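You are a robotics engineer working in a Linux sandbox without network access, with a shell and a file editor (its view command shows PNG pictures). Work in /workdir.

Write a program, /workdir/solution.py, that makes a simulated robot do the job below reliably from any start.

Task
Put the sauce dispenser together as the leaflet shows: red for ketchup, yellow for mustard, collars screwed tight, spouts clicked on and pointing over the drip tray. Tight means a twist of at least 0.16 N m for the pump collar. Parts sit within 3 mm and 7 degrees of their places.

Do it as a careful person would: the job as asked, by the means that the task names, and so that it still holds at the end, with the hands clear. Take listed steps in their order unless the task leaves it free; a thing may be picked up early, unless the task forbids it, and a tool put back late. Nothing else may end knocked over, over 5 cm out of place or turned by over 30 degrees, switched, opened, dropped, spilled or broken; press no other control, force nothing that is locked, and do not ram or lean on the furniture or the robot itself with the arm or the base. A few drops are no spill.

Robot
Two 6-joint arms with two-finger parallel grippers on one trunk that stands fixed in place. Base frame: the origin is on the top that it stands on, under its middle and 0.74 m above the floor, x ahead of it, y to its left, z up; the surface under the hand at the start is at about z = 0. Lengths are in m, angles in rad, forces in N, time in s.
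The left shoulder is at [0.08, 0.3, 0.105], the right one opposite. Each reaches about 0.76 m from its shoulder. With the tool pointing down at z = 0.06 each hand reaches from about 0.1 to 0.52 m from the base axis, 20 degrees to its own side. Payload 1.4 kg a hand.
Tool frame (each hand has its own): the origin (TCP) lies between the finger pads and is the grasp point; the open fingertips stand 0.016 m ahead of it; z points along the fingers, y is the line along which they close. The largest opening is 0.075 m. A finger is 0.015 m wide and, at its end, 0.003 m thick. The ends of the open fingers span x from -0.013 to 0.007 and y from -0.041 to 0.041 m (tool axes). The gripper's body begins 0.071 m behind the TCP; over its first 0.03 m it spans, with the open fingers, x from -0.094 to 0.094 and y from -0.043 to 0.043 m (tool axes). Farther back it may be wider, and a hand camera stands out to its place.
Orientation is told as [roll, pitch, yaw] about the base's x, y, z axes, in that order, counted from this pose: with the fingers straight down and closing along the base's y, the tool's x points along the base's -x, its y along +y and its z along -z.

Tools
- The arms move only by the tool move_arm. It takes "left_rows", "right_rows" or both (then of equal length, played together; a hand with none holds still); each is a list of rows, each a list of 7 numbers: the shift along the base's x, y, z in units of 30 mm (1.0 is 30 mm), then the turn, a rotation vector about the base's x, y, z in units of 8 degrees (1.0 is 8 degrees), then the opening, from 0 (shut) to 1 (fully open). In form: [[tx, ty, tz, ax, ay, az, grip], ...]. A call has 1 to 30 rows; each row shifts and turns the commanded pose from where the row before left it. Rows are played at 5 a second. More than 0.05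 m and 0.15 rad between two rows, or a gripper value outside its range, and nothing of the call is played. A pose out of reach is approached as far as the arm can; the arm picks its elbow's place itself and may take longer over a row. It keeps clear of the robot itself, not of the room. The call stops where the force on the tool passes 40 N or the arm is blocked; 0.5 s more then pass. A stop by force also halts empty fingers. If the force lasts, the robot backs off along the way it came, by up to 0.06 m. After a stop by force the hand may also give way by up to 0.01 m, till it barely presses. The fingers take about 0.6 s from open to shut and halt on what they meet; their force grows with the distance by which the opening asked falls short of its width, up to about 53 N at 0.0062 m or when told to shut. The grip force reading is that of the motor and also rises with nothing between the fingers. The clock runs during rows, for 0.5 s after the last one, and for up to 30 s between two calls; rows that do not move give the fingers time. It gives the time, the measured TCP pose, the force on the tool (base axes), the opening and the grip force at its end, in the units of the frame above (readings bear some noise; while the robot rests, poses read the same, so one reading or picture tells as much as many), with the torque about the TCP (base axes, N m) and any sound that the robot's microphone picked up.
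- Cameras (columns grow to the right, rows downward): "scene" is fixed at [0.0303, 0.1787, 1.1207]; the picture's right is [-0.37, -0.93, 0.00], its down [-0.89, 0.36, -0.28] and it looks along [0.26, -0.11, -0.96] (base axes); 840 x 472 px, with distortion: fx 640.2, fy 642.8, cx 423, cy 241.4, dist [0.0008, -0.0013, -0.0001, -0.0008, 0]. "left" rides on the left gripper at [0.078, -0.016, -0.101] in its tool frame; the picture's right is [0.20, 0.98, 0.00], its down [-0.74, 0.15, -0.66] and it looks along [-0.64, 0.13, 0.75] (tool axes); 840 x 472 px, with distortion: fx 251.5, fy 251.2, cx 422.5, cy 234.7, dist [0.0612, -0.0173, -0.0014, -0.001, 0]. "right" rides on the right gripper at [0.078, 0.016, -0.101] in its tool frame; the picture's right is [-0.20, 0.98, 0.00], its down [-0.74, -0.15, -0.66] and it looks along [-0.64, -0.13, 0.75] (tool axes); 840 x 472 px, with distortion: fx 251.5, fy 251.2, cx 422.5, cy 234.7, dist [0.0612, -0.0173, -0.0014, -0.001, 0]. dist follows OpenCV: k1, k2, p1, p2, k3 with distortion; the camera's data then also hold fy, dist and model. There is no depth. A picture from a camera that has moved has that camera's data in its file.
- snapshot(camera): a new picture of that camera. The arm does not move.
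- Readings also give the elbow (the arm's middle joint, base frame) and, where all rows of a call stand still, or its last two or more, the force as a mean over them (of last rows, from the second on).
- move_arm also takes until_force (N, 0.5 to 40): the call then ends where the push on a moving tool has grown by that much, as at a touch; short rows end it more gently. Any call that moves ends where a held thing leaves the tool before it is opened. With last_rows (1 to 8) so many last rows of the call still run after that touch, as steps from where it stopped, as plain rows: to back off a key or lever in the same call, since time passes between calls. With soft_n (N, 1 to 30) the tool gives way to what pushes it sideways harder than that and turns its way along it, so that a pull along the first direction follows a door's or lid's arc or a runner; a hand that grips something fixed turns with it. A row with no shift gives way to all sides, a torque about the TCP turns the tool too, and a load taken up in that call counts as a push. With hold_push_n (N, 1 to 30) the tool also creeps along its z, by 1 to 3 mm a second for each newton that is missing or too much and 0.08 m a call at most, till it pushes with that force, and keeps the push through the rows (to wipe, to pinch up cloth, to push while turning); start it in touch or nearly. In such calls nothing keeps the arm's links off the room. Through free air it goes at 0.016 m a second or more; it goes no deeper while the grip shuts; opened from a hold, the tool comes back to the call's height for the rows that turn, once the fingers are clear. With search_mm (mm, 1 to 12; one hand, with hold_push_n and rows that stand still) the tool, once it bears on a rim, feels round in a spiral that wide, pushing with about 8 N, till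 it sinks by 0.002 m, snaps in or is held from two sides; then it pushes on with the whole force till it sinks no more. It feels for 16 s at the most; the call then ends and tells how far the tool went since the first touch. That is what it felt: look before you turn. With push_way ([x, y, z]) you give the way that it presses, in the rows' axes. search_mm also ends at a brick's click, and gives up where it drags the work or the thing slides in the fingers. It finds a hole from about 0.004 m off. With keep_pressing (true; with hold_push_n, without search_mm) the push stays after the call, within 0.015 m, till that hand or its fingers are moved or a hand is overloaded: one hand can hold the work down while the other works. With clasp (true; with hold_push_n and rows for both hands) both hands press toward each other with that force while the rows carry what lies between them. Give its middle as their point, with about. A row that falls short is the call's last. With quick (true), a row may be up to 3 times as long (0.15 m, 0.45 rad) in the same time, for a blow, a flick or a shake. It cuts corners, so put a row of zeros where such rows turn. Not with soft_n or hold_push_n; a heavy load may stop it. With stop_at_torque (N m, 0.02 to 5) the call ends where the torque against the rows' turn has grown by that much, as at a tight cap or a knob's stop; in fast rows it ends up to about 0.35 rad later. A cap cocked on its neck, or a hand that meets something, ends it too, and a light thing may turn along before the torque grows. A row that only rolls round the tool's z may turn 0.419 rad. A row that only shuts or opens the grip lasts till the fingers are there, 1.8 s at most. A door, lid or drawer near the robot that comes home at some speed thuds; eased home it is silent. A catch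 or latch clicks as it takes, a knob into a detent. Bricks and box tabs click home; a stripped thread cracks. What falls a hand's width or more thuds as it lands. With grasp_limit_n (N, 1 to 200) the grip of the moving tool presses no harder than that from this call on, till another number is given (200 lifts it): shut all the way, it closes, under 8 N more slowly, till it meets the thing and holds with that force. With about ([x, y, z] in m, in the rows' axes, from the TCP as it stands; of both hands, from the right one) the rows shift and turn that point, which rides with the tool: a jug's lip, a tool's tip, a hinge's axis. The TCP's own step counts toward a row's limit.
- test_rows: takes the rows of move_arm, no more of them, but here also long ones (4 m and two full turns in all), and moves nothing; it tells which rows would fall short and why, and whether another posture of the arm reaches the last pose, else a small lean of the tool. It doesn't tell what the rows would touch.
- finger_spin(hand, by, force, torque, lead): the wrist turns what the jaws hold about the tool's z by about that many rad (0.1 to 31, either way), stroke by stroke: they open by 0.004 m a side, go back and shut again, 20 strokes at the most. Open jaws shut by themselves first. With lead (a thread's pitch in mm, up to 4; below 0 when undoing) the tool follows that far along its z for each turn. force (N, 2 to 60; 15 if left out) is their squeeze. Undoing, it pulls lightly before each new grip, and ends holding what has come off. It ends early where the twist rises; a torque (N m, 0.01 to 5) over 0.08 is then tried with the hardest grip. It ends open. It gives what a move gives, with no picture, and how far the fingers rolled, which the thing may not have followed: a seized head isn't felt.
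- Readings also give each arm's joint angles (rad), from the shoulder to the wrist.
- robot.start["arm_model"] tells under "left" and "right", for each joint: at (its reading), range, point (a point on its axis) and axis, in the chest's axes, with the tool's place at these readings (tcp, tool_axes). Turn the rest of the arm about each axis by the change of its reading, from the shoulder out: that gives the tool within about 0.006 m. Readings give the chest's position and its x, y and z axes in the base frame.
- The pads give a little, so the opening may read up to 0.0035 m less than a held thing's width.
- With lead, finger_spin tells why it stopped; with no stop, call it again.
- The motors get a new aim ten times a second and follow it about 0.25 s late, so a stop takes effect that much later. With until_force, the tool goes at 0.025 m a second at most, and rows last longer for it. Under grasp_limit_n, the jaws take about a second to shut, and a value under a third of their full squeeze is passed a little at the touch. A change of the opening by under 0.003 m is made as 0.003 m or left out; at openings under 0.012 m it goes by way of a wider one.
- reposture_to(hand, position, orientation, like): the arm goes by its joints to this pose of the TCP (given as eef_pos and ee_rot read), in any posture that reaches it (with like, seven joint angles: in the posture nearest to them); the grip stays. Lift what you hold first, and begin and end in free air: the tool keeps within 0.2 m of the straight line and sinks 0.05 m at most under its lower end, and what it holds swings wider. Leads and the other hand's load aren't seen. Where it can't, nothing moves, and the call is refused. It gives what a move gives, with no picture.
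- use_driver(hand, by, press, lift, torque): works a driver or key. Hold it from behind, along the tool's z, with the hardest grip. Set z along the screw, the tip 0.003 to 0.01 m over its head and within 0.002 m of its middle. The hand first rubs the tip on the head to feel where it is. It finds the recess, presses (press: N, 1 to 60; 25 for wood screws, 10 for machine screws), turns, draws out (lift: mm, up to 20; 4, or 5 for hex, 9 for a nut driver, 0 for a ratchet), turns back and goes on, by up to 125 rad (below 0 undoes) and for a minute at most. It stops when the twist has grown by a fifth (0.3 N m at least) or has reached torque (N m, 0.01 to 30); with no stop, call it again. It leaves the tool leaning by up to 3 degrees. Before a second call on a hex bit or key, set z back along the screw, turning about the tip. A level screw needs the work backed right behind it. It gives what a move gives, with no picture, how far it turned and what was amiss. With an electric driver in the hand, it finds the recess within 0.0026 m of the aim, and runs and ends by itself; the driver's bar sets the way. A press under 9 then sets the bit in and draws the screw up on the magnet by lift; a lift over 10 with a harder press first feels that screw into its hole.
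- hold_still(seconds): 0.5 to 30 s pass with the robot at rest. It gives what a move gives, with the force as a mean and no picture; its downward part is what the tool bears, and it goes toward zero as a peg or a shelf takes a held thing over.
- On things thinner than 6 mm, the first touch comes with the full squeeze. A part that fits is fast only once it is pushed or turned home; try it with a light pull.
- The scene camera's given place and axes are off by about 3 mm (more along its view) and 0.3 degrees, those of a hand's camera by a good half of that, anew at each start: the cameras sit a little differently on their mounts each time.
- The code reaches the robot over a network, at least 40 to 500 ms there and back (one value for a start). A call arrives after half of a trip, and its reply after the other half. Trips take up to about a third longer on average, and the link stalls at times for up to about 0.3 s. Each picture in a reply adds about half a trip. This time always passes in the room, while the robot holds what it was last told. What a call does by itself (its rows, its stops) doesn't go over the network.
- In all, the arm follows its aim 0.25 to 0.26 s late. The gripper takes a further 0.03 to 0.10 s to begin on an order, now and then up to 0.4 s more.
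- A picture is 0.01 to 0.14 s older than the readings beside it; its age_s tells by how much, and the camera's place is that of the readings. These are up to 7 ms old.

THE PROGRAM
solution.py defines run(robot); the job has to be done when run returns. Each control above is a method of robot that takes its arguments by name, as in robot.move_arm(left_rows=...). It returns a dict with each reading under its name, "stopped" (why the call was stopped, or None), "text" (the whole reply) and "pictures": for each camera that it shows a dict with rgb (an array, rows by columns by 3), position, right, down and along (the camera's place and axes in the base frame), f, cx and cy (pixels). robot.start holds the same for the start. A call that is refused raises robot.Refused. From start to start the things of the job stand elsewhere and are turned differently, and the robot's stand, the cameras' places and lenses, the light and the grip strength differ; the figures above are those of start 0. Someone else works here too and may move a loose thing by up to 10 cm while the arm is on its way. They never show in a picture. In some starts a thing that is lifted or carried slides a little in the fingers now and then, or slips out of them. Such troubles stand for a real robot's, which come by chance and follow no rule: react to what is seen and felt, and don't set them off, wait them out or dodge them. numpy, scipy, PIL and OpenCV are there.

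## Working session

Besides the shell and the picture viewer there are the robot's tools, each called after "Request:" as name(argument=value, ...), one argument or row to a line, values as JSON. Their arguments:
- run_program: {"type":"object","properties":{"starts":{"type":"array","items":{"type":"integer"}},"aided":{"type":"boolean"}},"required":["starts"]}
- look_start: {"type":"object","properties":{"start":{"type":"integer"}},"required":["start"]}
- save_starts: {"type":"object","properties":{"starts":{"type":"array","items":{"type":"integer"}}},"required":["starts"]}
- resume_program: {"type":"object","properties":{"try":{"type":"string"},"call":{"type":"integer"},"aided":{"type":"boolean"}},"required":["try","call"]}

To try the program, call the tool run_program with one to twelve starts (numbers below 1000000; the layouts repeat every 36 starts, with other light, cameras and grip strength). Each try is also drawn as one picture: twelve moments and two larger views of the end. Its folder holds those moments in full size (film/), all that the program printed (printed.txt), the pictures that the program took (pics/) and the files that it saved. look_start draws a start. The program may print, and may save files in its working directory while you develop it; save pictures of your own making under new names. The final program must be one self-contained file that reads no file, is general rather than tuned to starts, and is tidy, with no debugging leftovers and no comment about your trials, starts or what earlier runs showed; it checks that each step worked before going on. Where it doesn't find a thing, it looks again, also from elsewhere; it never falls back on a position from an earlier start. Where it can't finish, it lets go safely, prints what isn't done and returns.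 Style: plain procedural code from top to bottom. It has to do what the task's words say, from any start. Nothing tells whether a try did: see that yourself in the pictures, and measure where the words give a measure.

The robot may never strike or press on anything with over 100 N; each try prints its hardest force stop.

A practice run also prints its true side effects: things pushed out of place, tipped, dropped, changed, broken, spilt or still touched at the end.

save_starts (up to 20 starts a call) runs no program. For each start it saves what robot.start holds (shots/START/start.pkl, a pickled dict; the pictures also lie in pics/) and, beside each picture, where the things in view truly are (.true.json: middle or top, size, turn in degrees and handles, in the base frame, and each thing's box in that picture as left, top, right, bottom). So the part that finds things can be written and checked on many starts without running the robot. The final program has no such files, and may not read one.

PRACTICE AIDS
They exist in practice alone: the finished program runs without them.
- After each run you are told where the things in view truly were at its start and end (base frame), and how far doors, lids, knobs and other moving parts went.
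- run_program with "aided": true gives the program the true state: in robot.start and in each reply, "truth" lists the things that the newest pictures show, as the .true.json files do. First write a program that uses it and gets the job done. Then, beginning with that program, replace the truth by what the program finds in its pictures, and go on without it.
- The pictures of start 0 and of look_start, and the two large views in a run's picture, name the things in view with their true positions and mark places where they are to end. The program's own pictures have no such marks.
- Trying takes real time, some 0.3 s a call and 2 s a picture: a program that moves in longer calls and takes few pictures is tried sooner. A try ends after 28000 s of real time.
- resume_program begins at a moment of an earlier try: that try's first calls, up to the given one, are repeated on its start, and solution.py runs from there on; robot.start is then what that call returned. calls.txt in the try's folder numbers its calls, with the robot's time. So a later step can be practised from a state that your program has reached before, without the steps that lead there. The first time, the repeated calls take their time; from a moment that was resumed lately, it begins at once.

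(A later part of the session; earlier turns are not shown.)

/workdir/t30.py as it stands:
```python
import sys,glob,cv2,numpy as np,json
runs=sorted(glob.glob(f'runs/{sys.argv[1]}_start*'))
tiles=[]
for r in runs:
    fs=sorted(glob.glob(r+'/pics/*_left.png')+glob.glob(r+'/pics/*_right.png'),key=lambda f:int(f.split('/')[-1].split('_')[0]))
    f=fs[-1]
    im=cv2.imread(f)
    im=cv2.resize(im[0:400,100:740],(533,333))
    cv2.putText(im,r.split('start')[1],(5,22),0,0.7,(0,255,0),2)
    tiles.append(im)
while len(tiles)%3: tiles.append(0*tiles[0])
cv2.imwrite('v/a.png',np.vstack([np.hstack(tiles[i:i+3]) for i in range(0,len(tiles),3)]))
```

View /workdir/v/a.png

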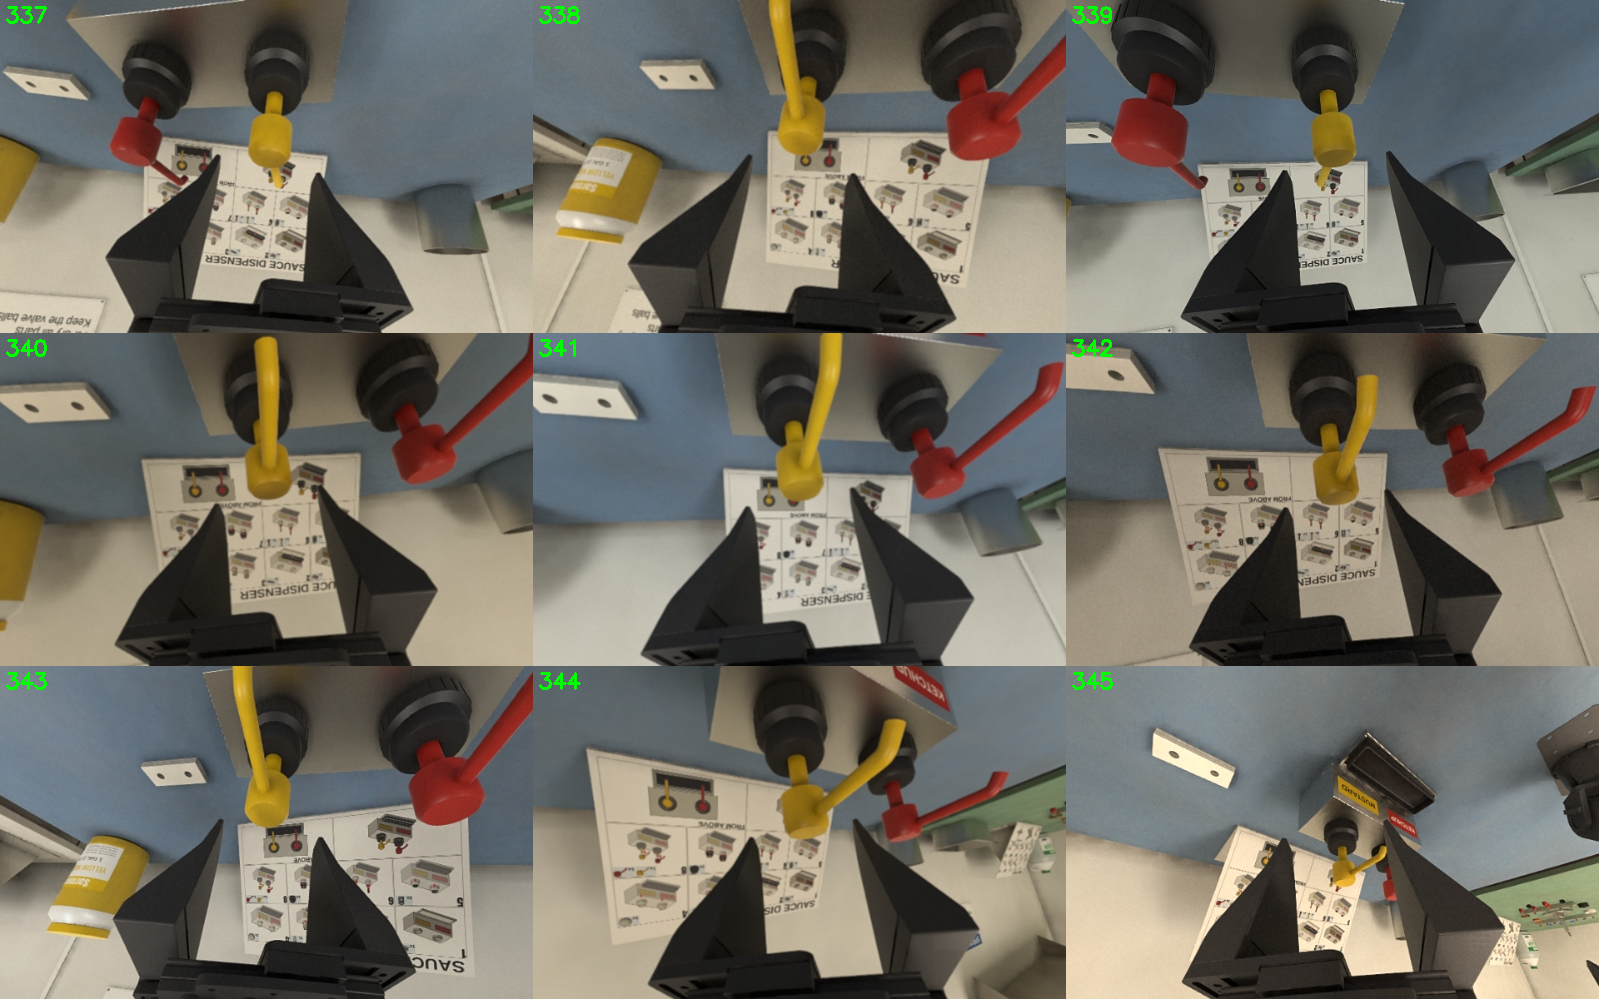

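Request:
run_program(
  starts=[355,356,357,358,359,360,361,362,363],
)

```text
start 355: the program ran to its end; ended at 1594 s after 937 calls; force stops 0; side effects: none; picture: runs/064_start355/film.png
truly, at the start (base frame, m): sauce dispenser middle [0.232, 0.162, 0.052], turned -179.0 degrees; drip tray middle [0.441, 0.279, 0.011], turned 73.0 degrees; pump barrel middle [0.511, 0.484, 0.049], turned 63.0 degrees; valve ball middle [0.407, -0.09, 0.01], turned 89.0 degrees; pump spring middle [0.433, 0.122, 0.02], turned 156.0 degrees; pump plunger middle [0.25, 0.003, 0.04], turned 6.0 degrees; pump barrel middle [0.327, -0.033, 0.049], turned 59.0 degrees; valve ball middle [0.539, 0.091, 0.01], turned 118.0 degrees; pump spring middle [0.446, 0.061, 0.02], turned -146.0 degrees; pump plunger middle [0.269, 0.29, 0.04], turned 6.0 degrees; pump collar middle [0.295, 0.56, 0.02], turned -11.0 degrees; pump spout middle [0.29, 0.388, 0.015], turned 17.0 degrees; pump collar middle [0.462, -0.312, 0.02], turned 109.0 degrees; pump spout middle [0.265, -0.247, 0.015], turned 150.0 degrees; ball rest middle [0.48, -0.16, 0.007], turned -90.0 degrees; leaflet middle [0.712, 0.053, 0.133], turned -91.0 degrees
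truly, at the end (base frame, m): sauce dispenser middle [0.232, 0.162, 0.052], turned -179.0 degrees; drip tray middle [0.231, 0.214, 0.015], turned 0.0 degrees; pump plunger middle [0.293, 0.132, 0.135], turned 7.0 degrees; pump plunger middle [0.173, 0.13, 0.135], turned -65.0 degrees; pump collar middle [0.293, 0.132, 0.112], turned -100.0 degrees; pump spout middle [0.293, 0.167, 0.178], turned -180.0 degrees; pump collar middle [0.173, 0.13, 0.112], turned 176.0 degrees; pump spout middle [0.172, 0.165, 0.178], turned -179.0 degrees
The dispenser is put together.

start 356: the program ran to its end; ended at 1355 s after 890 calls; force stops 0; side effects: none; picture: runs/064_start356/film.png
truly, at the start (base frame, m): sauce dispenser middle [0.2, 0.045, 0.052], turned 13.0 degrees; drip tray middle [0.502, 0.451, 0.011], turned -32.0 degrees; pump barrel middle [0.49, 0.24, 0.049], turned -101.0 degrees; valve ball middle [0.469, -0.054, 0.01], turned -156.0 degrees; pump spring middle [0.466, 0.345, 0.02], turned -61.0 degrees; pump plunger middle [0.269, -0.103, 0.04], turned -44.0 degrees; pump barrel middle [0.397, -0.024, 0.049], turned -135.0 degrees; valve ball middle [0.547, -0.329, 0.01], turned 135.0 degrees; pump spring middle [0.342, -0.107, 0.02], turned -134.0 degrees; pump plunger middle [0.423, 0.173, 0.04], turned -125.0 degrees; pump collar middle [0.365, 0.242, 0.02], turned -82.0 degrees; pump spout middle [0.492, 0.063, 0.015], turned 41.0 degrees; pump collar middle [0.357, -0.221, 0.02], turned 119.0 degrees; pump spout middle [0.553, -0.135, 0.015], turned 171.0 degrees; ball rest middle [0.48, -0.26, 0.007], turned -90.0 degrees; leaflet middle [0.704, 0.086, 0.133], turned -93.0 degrees
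truly, at the end (base frame, m): sauce dispenser middle [0.2, 0.045, 0.052], turned 13.0 degrees; drip tray middle [0.213, -0.006, 0.015], turned 13.0 degrees; pump plunger middle [0.135, 0.063, 0.135], turned -15.0 degrees; pump plunger middle [0.252, 0.089, 0.135], turned -150.0 degrees; pump collar middle [0.135, 0.063, 0.112], turned -144.0 degrees; pump spout middle [0.143, 0.029, 0.178], turned 13.0 degrees; pump collar middle [0.252, 0.089, 0.112], turned 169.0 degrees; pump spout middle [0.26, 0.055, 0.178], turned 13.0 degrees
Setback: the tray has been moved
The dispenser is put together.

start 357: the program ran to its end; ended at 1638 s after 964 calls; force stops 0; side effects: none; picture: runs/064_start357/film.png
truly, at the start (base frame, m): sauce dispenser middle [0.232, 0.063, 0.052], turned -45.0 degrees; drip tray middle [0.271, 0.208, 0.011], turned 136.0 degrees; pump barrel middle [0.112, -0.075, 0.049], turned -149.0 degrees; valve ball middle [0.56, 0.016, 0.01], turned -69.0 degrees; pump spring middle [0.426, 0.124, 0.02], turned 42.0 degrees; pump plunger middle [0.395, -0.109, 0.04], turned -12.0 degrees; pump barrel middle [0.323, -0.124, 0.049], turned 44.0 degrees; valve ball middle [0.595, -0.169, 0.01], turned -177.0 degrees; pump spring middle [0.402, -0.002, 0.02], turned -94.0 degrees; pump plunger middle [0.1, 0.02, 0.04], turned -173.0 degrees; pump collar middle [0.158, 0.369, 0.02], turned -172.0 degrees; pump spout middle [-0.072, 0.082, 0.015], turned 98.0 degrees; pump collar middle [0.445, -0.185, 0.02], turned 76.0 degrees; pump spout middle [0.475, 0.074, 0.015], turned 159.0 degrees; leaflet middle [0.473, 0.317, 0.133], turned -44.0 degrees; ball rest middle [0.523, -0.057, 0.007], turned -45.0 degrees
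truly, at the end (base frame, m): sauce dispenser middle [0.232, 0.063, 0.052], turned -45.0 degrees; drip tray middle [0.195, 0.026, 0.015], turned 135.0 degrees; pump plunger middle [0.297, 0.043, 0.135], turned -130.0 degrees; pump collar middle [0.297, 0.042, 0.112], turned -169.0 degrees; pump spout middle [0.187, 0.102, 0.178], turned -45.0 degrees; pump collar middle [0.212, 0.127, 0.112], turned 132.0 degrees; pump spout middle [0.272, 0.018, 0.178], turned -46.0 degrees; leaflet middle [0.473, 0.317, 0.133], turned -44.0 degrees; utensil crock middle [0.078, 0.757, 0.085], turned -49.0 degrees
The dispenser is put together.

start 358: the program ran to its end; ended at 1373 s after 853 calls; force stops 0; side effects: none; picture: runs/064_start358/film.png
truly, at the start (base frame, m): sauce dispenser middle [0.256, 0.42, 0.052], turned -91.0 degrees; drip tray middle [0.38, 0.706, 0.011], turned 29.0 degrees; pump barrel middle [0.21, 0.739, 0.049], turned 154.0 degrees; valve ball middle [0.135, 0.165, 0.01], turned 154.0 degrees; pump spring middle [0.107, 0.459, 0.02], turned 108.0 degrees; pump plunger middle [0.349, -0.001, 0.04], turned 2.0 degrees; pump barrel middle [0.398, 0.344, 0.049], turned 49.0 degrees; valve ball middle [0.253, 0.115, 0.01], turned 60.0 degrees; pump spring middle [0.194, 0.204, 0.02], turned -116.0 degrees; pump plunger middle [0.212, 0.586, 0.04], turned 87.0 degrees; pump collar middle [0.405, 0.474, 0.02], turned 155.0 degrees; pump spout middle [0.183, 0.657, 0.015], turned 95.0 degrees; pump collar middle [0.34, 0.224, 0.02], turned -175.0 degrees; pump spout middle [0.111, 0.053, 0.015], turned -45.0 degrees; leaflet middle [0.571, 0.34, 0.133], turned -89.0 degrees; ball rest middle [0.38, 0.09, 0.007], turned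 -90.0 degrees
truly, at the end (base frame, m): sauce dispenser middle [0.255, 0.42, 0.052], turned -91.0 degrees; drip tray middle [0.203, 0.42, 0.015], turned 88.0 degrees; pump plunger middle [0.288, 0.479, 0.135], turned 85.0 degrees; pump plunger middle [0.285, 0.359, 0.135], turned 29.0 degrees; pump collar middle [0.286, 0.359, 0.112], turned 149.0 degrees; pump spout middle [0.253, 0.479, 0.178], turned -90.0 degrees; pump collar middle [0.288, 0.479, 0.112], turned -146.0 degrees; pump spout middle [0.25, 0.361, 0.178], turned -92.0 degrees; leaflet middle [0.571, 0.34, 0.133], turned -89.0 degrees
The dispenser is put together.

start 359: the program ran to its end; ended at 1494 s after 864 calls; force stops 0; side effects: none; picture: runs/064_start359/film.png
truly, at the start (base frame, m): sauce dispenser middle [0.374, 0.132, 0.052], turned -50.0 degrees; drip tray middle [0.553, 0.165, 0.011], turned -91.0 degrees; pump barrel middle [0.292, 0.515, 0.049], turned -45.0 degrees; valve ball middle [0.479, -0.2, 0.024], turned -3.0 degrees; pump spring middle [0.196, 0.205, 0.02], turned -134.0 degrees; pump plunger middle [0.206, -0.103, 0.04], turned -172.0 degrees; pump barrel middle [0.402, -0.089, 0.049], turned -76.0 degrees; valve ball middle [0.531, -0.137, 0.01], turned -78.0 degrees; pump spring middle [0.545, -0.032, 0.02], turned 166.0 degrees; pump plunger middle [0.612, 0.44, 0.04], turned 168.0 degrees; pump collar middle [0.414, 0.477, 0.02], turned -91.0 degrees; pump spout middle [0.385, 0.354, 0.015], turned -18.0 degrees; pump collar middle [0.443, -0.283, 0.02], turned -60.0 degrees; pump spout middle [0.304, -0.183, 0.015], turned -105.0 degrees; ball rest middle [0.471, -0.157, 0.007], turned -89.0 degrees; leaflet middle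 [0.71, 0.104, 0.133], turned -94.0 degrees
truly, at the end (base frame, m): sauce dispenser middle [0.374, 0.132, 0.052], turned -51.0 degrees; drip tray middle [0.334, 0.098, 0.015], turned -50.0 degrees; pump plunger middle [0.36, 0.198, 0.135], turned -121.0 degrees; pump plunger middle [0.436, 0.105, 0.135], turned 130.0 degrees; pump collar middle [0.36, 0.198, 0.112], turned -150.0 degrees; pump spout middle [0.334, 0.175, 0.178], turned -49.0 degrees; pump collar middle [0.436, 0.105, 0.112], turned -15.0 degrees; pump spout middle [0.41, 0.082, 0.178], turned -49.0 degrees
Setback: the spring is no longer where it was
The dispenser is put together.

start 360: the program ran to its end; ended at 1442 s after 951 calls; force stops 0; side effects: none; picture: runs/064_start360/film.png
truly, at the start (base frame, m): sauce dispenser middle [0.396, 0.134, 0.052], turned 85.0 degrees; drip tray middle [0.473, 0.344, 0.011], turned -3.0 degrees; pump barrel middle [0.54, 0.259, 0.049], turned -147.0 degrees; valve ball middle [0.519, 0.075, 0.01], turned -111.0 degrees; pump spring middle [0.258, 0.087, 0.02], turned -92.0 degrees; pump plunger middle [0.524, -0.046, 0.04], turned 95.0 degrees; pump barrel middle [0.305, -0.194, 0.049], turned 51.0 degrees; valve ball middle [0.395, -0.306, 0.01], turned -9.0 degrees; pump spring middle [0.187, -0.01, 0.02], turned 145.0 degrees; pump plunger middle [0.517, 0.028, 0.04], turned 177.0 degrees; pump collar middle [0.331, 0.485, 0.02], turned -11.0 degrees; pump spout middle [0.174, 0.399, 0.015], turned 13.0 degrees; pump collar middle [0.388, -0.233, 0.02], turned -86.0 degrees; pump spout middle [0.507, -0.301, 0.015], turned 32.0 degrees; ball rest middle [0.48, -0.16, 0.007], turned -90.0 degrees; leaflet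 middle [0.695, 0.19, 0.133], turned -91.0 degrees
truly, at the end (base frame, m): sauce dispenser middle [0.396, 0.134, 0.052], turned 85.0 degrees; drip tray middle [0.448, 0.129, 0.015], turned -95.0 degrees; pump plunger middle [0.36, 0.077, 0.135], turned 118.0 degrees; pump plunger middle [0.37, 0.197, 0.135], turned -136.0 degrees; pump collar middle [0.36, 0.077, 0.112], turned -80.0 degrees; pump spout middle [0.395, 0.075, 0.178], turned 86.0 degrees; pump collar middle [0.37, 0.196, 0.112], turned -45.0 degrees; pump spout middle [0.405, 0.194, 0.178], turned 85.0 degrees
Setback: the spring is no longer where it was
The dispenser is put together.

start 361: the program ran to its end; ended at 1860 s after 934 calls; force stops 0; side effects: none; picture: runs/064_start361/film.png
truly, at the start (base frame, m): sauce dispenser middle [0.203, -0.05, 0.052], turned 3.0 degrees; drip tray middle [0.489, 0.21, 0.011], turned -96.0 degrees; pump barrel middle [0.4, -0.025, 0.049], turned -90.0 degrees; valve ball middle [0.473, -0.127, 0.01], turned 130.0 degrees; pump spring middle [0.21, 0.142, 0.02], turned -147.0 degrees; pump plunger middle [0.318, -0.433, 0.04], turned -14.0 degrees; pump barrel middle [0.484, 0.025, 0.049], turned 82.0 degrees; valve ball middle [0.392, -0.307, 0.01], turned 149.0 degrees; pump spring middle [0.513, -0.06, 0.02], turned 76.0 degrees; pump plunger middle [0.413, 0.087, 0.04], turned -171.0 degrees; pump collar middle [0.173, 0.383, 0.02], turned 145.0 degrees; pump spout middle [0.335, 0.185, 0.015], turned 62.0 degrees; pump collar middle [0.395, -0.125, 0.02], turned 44.0 degrees; pump spout middle [0.198, -0.236, 0.015], turned -32.0 degrees; ball rest middle [0.43, -0.31, 0.007], turned -90.0 degrees; leaflet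 middle [0.658, -0.066, 0.133], turned -91.0 degrees
truly, at the end (base frame, m): sauce dispenser middle [0.203, -0.05, 0.052], turned 3.0 degrees; drip tray middle [0.205, -0.103, 0.015], turned 3.0 degrees; pump plunger middle [0.142, -0.022, 0.135], turned 88.0 degrees; pump plunger middle [0.262, -0.016, 0.135], turned 162.0 degrees; pump collar middle [0.262, -0.015, 0.112], turned -117.0 degrees; pump spout middle [0.144, -0.057, 0.178], turned 3.0 degrees; pump collar middle [0.142, -0.022, 0.112], turned 107.0 degrees; pump spout middle [0.264, -0.053, 0.177], turned 2.0 degrees; ball rest middle [0.43, -0.31, 0.007], turned -90.0 degrees
The dispenser is put together.

start 362: the program ran to its end; ended at 1328 s after 833 calls; force stops 0; side effects: none; picture: runs/064_start362/film.png
truly, at the start (base frame, m): sauce dispenser middle [0.273, 0.333, 0.052], turned -92.0 degrees; drip tray middle [0.326, 0.67, 0.011], turned 89.0 degrees; pump barrel middle [0.428, 0.368, 0.049], turned 97.0 degrees; valve ball middle [0.385, -0.064, 0.01], turned 117.0 degrees; pump spring middle [0.29, 0.519, 0.02], turned -116.0 degrees; pump plunger middle [0.146, 0.418, 0.04], turned 174.0 degrees; pump barrel middle [0.47, -0.003, 0.049], turned -79.0 degrees; valve ball middle [0.28, 0.135, 0.01], turned -170.0 degrees; pump spring middle [0.402, 0.237, 0.02], turned 176.0 degrees; pump plunger middle [0.371, 0.514, 0.04], turned -26.0 degrees; pump collar middle [0.025, 0.561, 0.02], turned 24.0 degrees; pump spout middle [0.091, 0.704, 0.015], turned -69.0 degrees; pump collar middle [0.313, -0.066, 0.02], turned 34.0 degrees; pump spout middle [0.073, 0.146, 0.015], turned -114.0 degrees; leaflet middle [0.623, 0.328, 0.133], turned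 -90.0 degrees; yellow mustard refill middle [0.63, -0.3, 0.13], turned -85.0 degrees
truly, at the end (base frame, m): sauce dispenser middle [0.273, 0.333, 0.052], turned -92.0 degrees; drip tray middle [0.222, 0.335, 0.015], turned 87.0 degrees; pump plunger middle [0.306, 0.392, 0.135], turned 108.0 degrees; pump plunger middle [0.302, 0.272, 0.135], turned -49.0 degrees; pump collar middle [0.306, 0.392, 0.112], turned -72.0 degrees; pump spout middle [0.271, 0.394, 0.178], turned -93.0 degrees; pump collar middle [0.303, 0.272, 0.112], turned 83.0 degrees; pump spout middle [0.267, 0.272, 0.178], turned -91.0 degrees
The dispenser is put together.

start 363: the program ran to its end; ended at 1682 s after 1080 calls; force stops 0; side effects: none; picture: runs/064_start363/film.png
truly, at the start (base frame, m): sauce dispenser middle [0.468, 0.114, 0.052], turned 135.0 degrees; drip tray middle [0.696, 0.244, 0.011], turned -137.0 degrees; pump barrel middle [0.61, 0.36, 0.049], turned 60.0 degrees; valve ball middle [0.276, -0.041, 0.01], turned 154.0 degrees; pump spring middle [0.376, 0.408, 0.02], turned 8.0 degrees; pump plunger middle [0.583, -0.019, 0.04], turned 33.0 degrees; pump barrel middle [0.242, 0.033, 0.049], turned 67.0 degrees; valve ball middle [0.441, -0.086, 0.01], turned -147.0 degrees; pump spring middle [0.367, 0.293, 0.02], turned -178.0 degrees; pump plunger middle [0.781, 0.179, 0.04], turned 106.0 degrees; pump collar middle [0.719, 0.394, 0.02], turned -127.0 degrees; pump spout middle [0.527, 0.309, 0.015], turned 69.0 degrees; pump collar middle [0.172, -0.11, 0.02], turned 6.0 degrees; pump spout middle [0.306, -0.327, 0.015], turned -79.0 degrees; ball rest middle [0.297, -0.17, 0.007], turned -135.0 degrees; yellow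 mustard refill middle [0.233, -0.587, 0.13], turned -130.0 degrees
truly, at the end (base frame, m): sauce dispenser middle [0.468, 0.114, 0.052], turned 134.0 degrees; drip tray middle [0.507, 0.15, 0.015], turned 135.0 degrees; pump plunger middle [0.488, 0.049, 0.135], turned 2.0 degrees; pump plunger middle [0.404, 0.135, 0.135], turned 57.0 degrees; pump collar middle [0.404, 0.134, 0.112], turned -37.0 degrees; pump spout middle [0.514, 0.073, 0.178], turned 133.0 degrees; pump collar middle [0.488, 0.049, 0.112], turned 37.0 degrees; pump spout middle [0.429, 0.159, 0.178], turned 134.0 degrees; yellow mustard refill middle [0.233, -0.587, 0.13], turned -130.0 degrees; ball rest middle [0.297, -0.17, 0.007], turned -135.0 degrees
Setback: the tray has been moved
Setback: the hand can't get to the plunger
Setback: the collar slipped out of the fingers
The dispenser is put together.
```

```bash
cd /workdir && diff solution.py old/solution_062.py && diff solution.py runs/064_start363/solution.py && echo same && python3 -m py_compile solution.py && grep -nE "open\(|pickle|imwrite|imread|#DEV|truth" solution.py; grep -h "Setback" runs/06[234]_start*/printed.txt | sort | uniq -c; grep -l "slipped" runs/06[234]_start*/printed.txt; python3 t30.py 064
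```

```text
same
      1 Setback: no free way for the arm
      3 Setback: the barrel slipped out of the fingers
      3 Setback: the collar is no longer where it was
      1 Setback: the collar isn't in its place
      3 Setback: the collar slipped out of the fingers
      1 Setback: the hand can't get to the plunger
      1 Setback: the hand can't get to the spout
      2 Setback: the spring is no longer where it was
      2 Setback: the spring won't go into its place
      3 Setback: the tray has been moved
      2 Setback: the tray is no longer where it was
runs/062_start328/printed.txt
runs/062_start331/printed.txt
runs/062_start332/printed.txt
runs/063_start338/printed.txt
runs/063_start343/printed.txt
runs/064_start363/printed.txt
```

View /workdir/v/a.png

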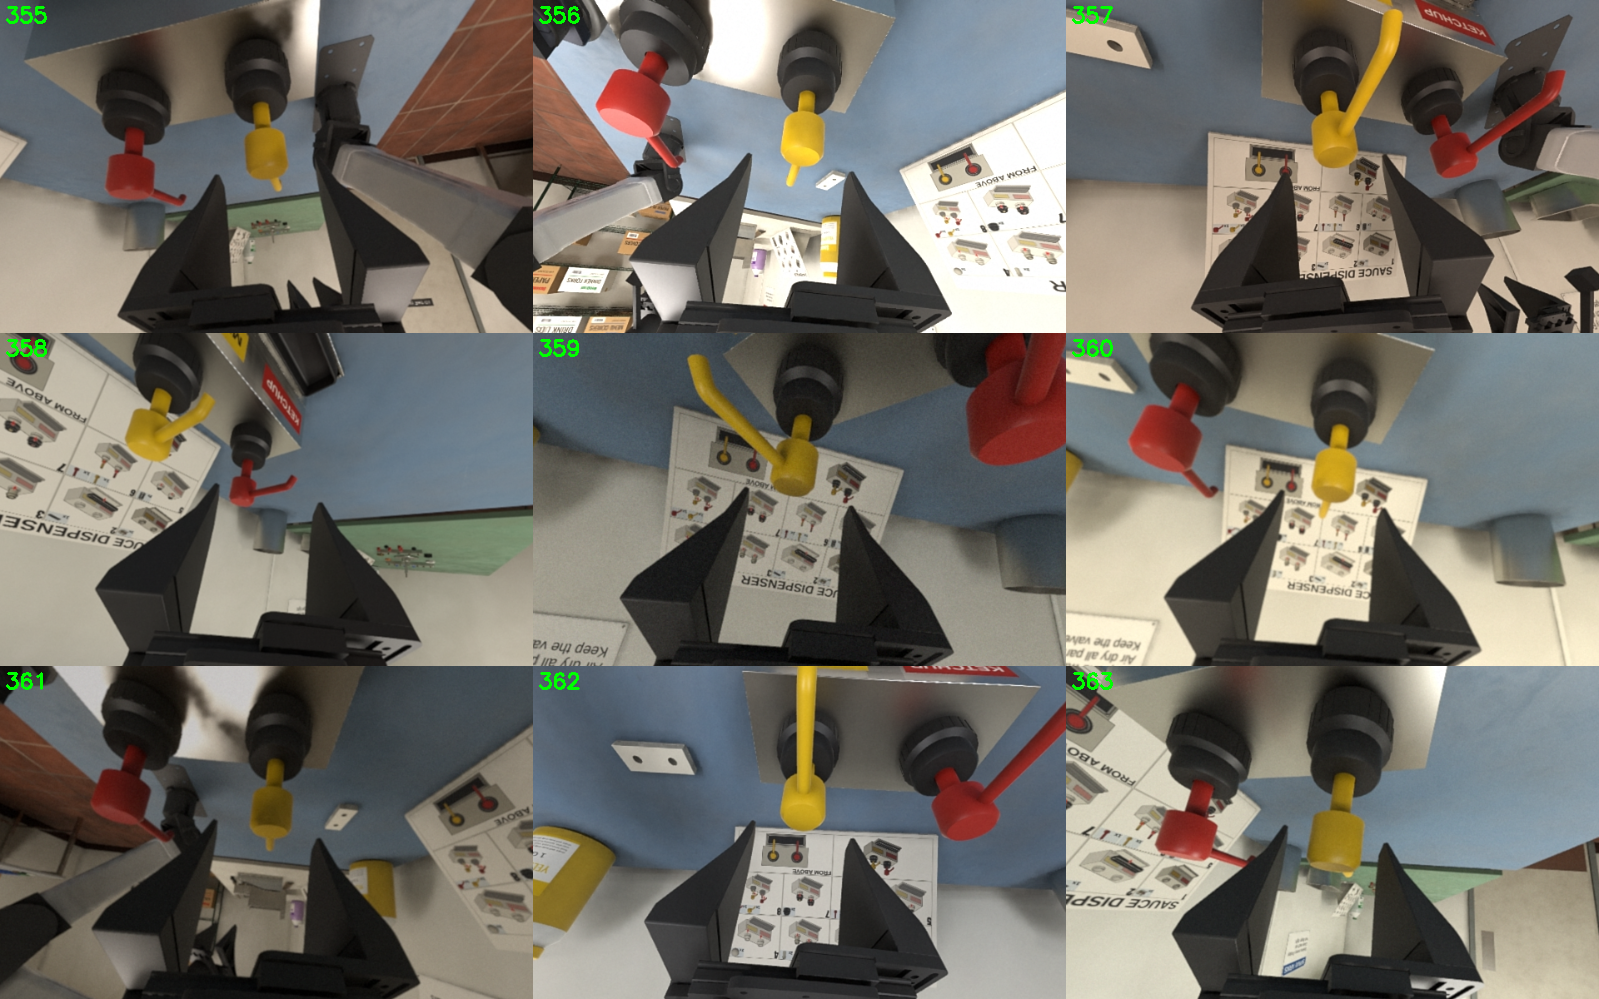

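View /workdir/runs/064_start357/film.png

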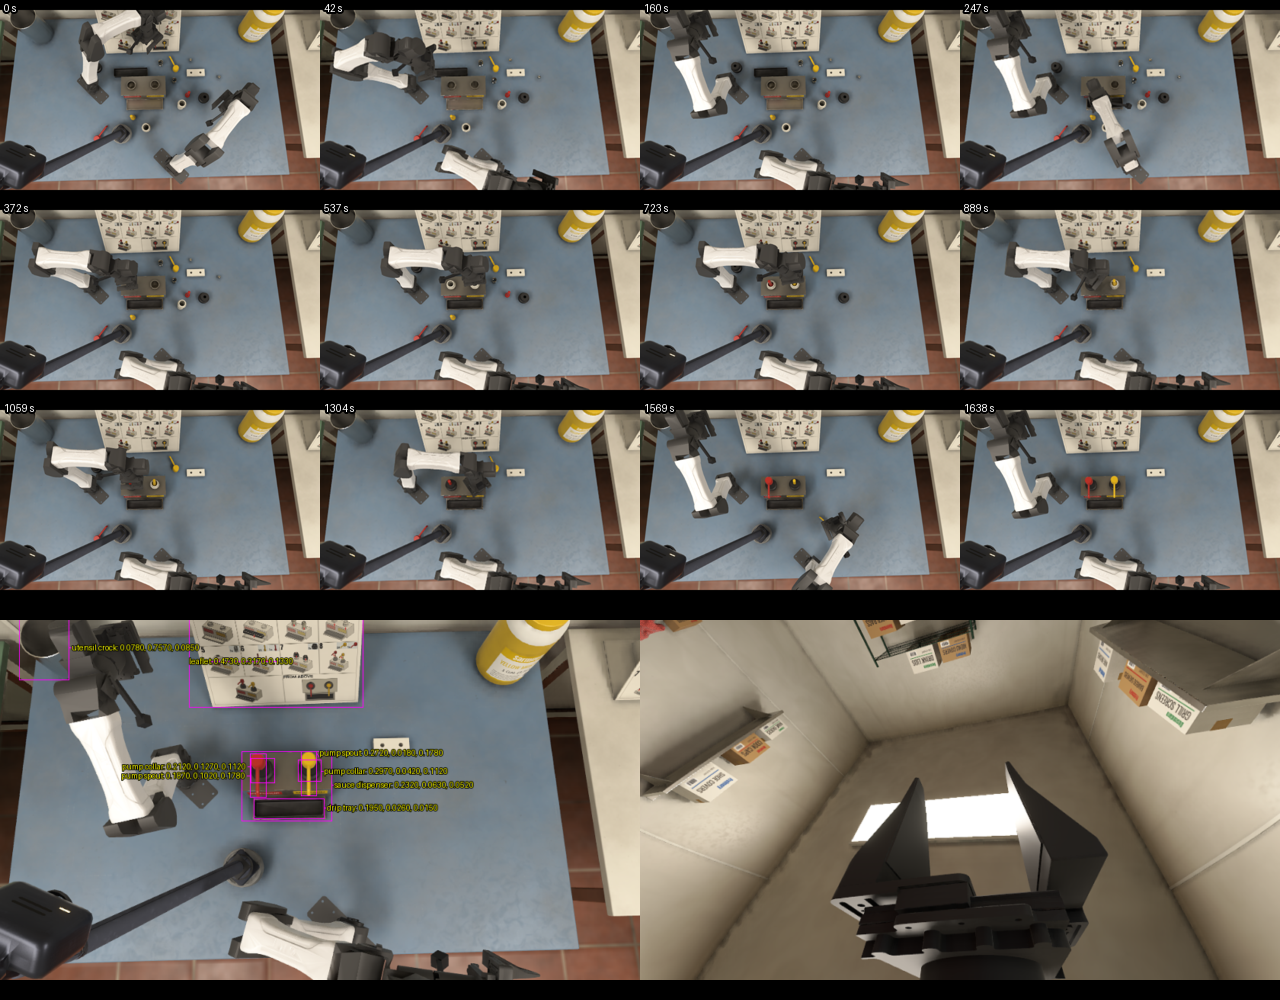

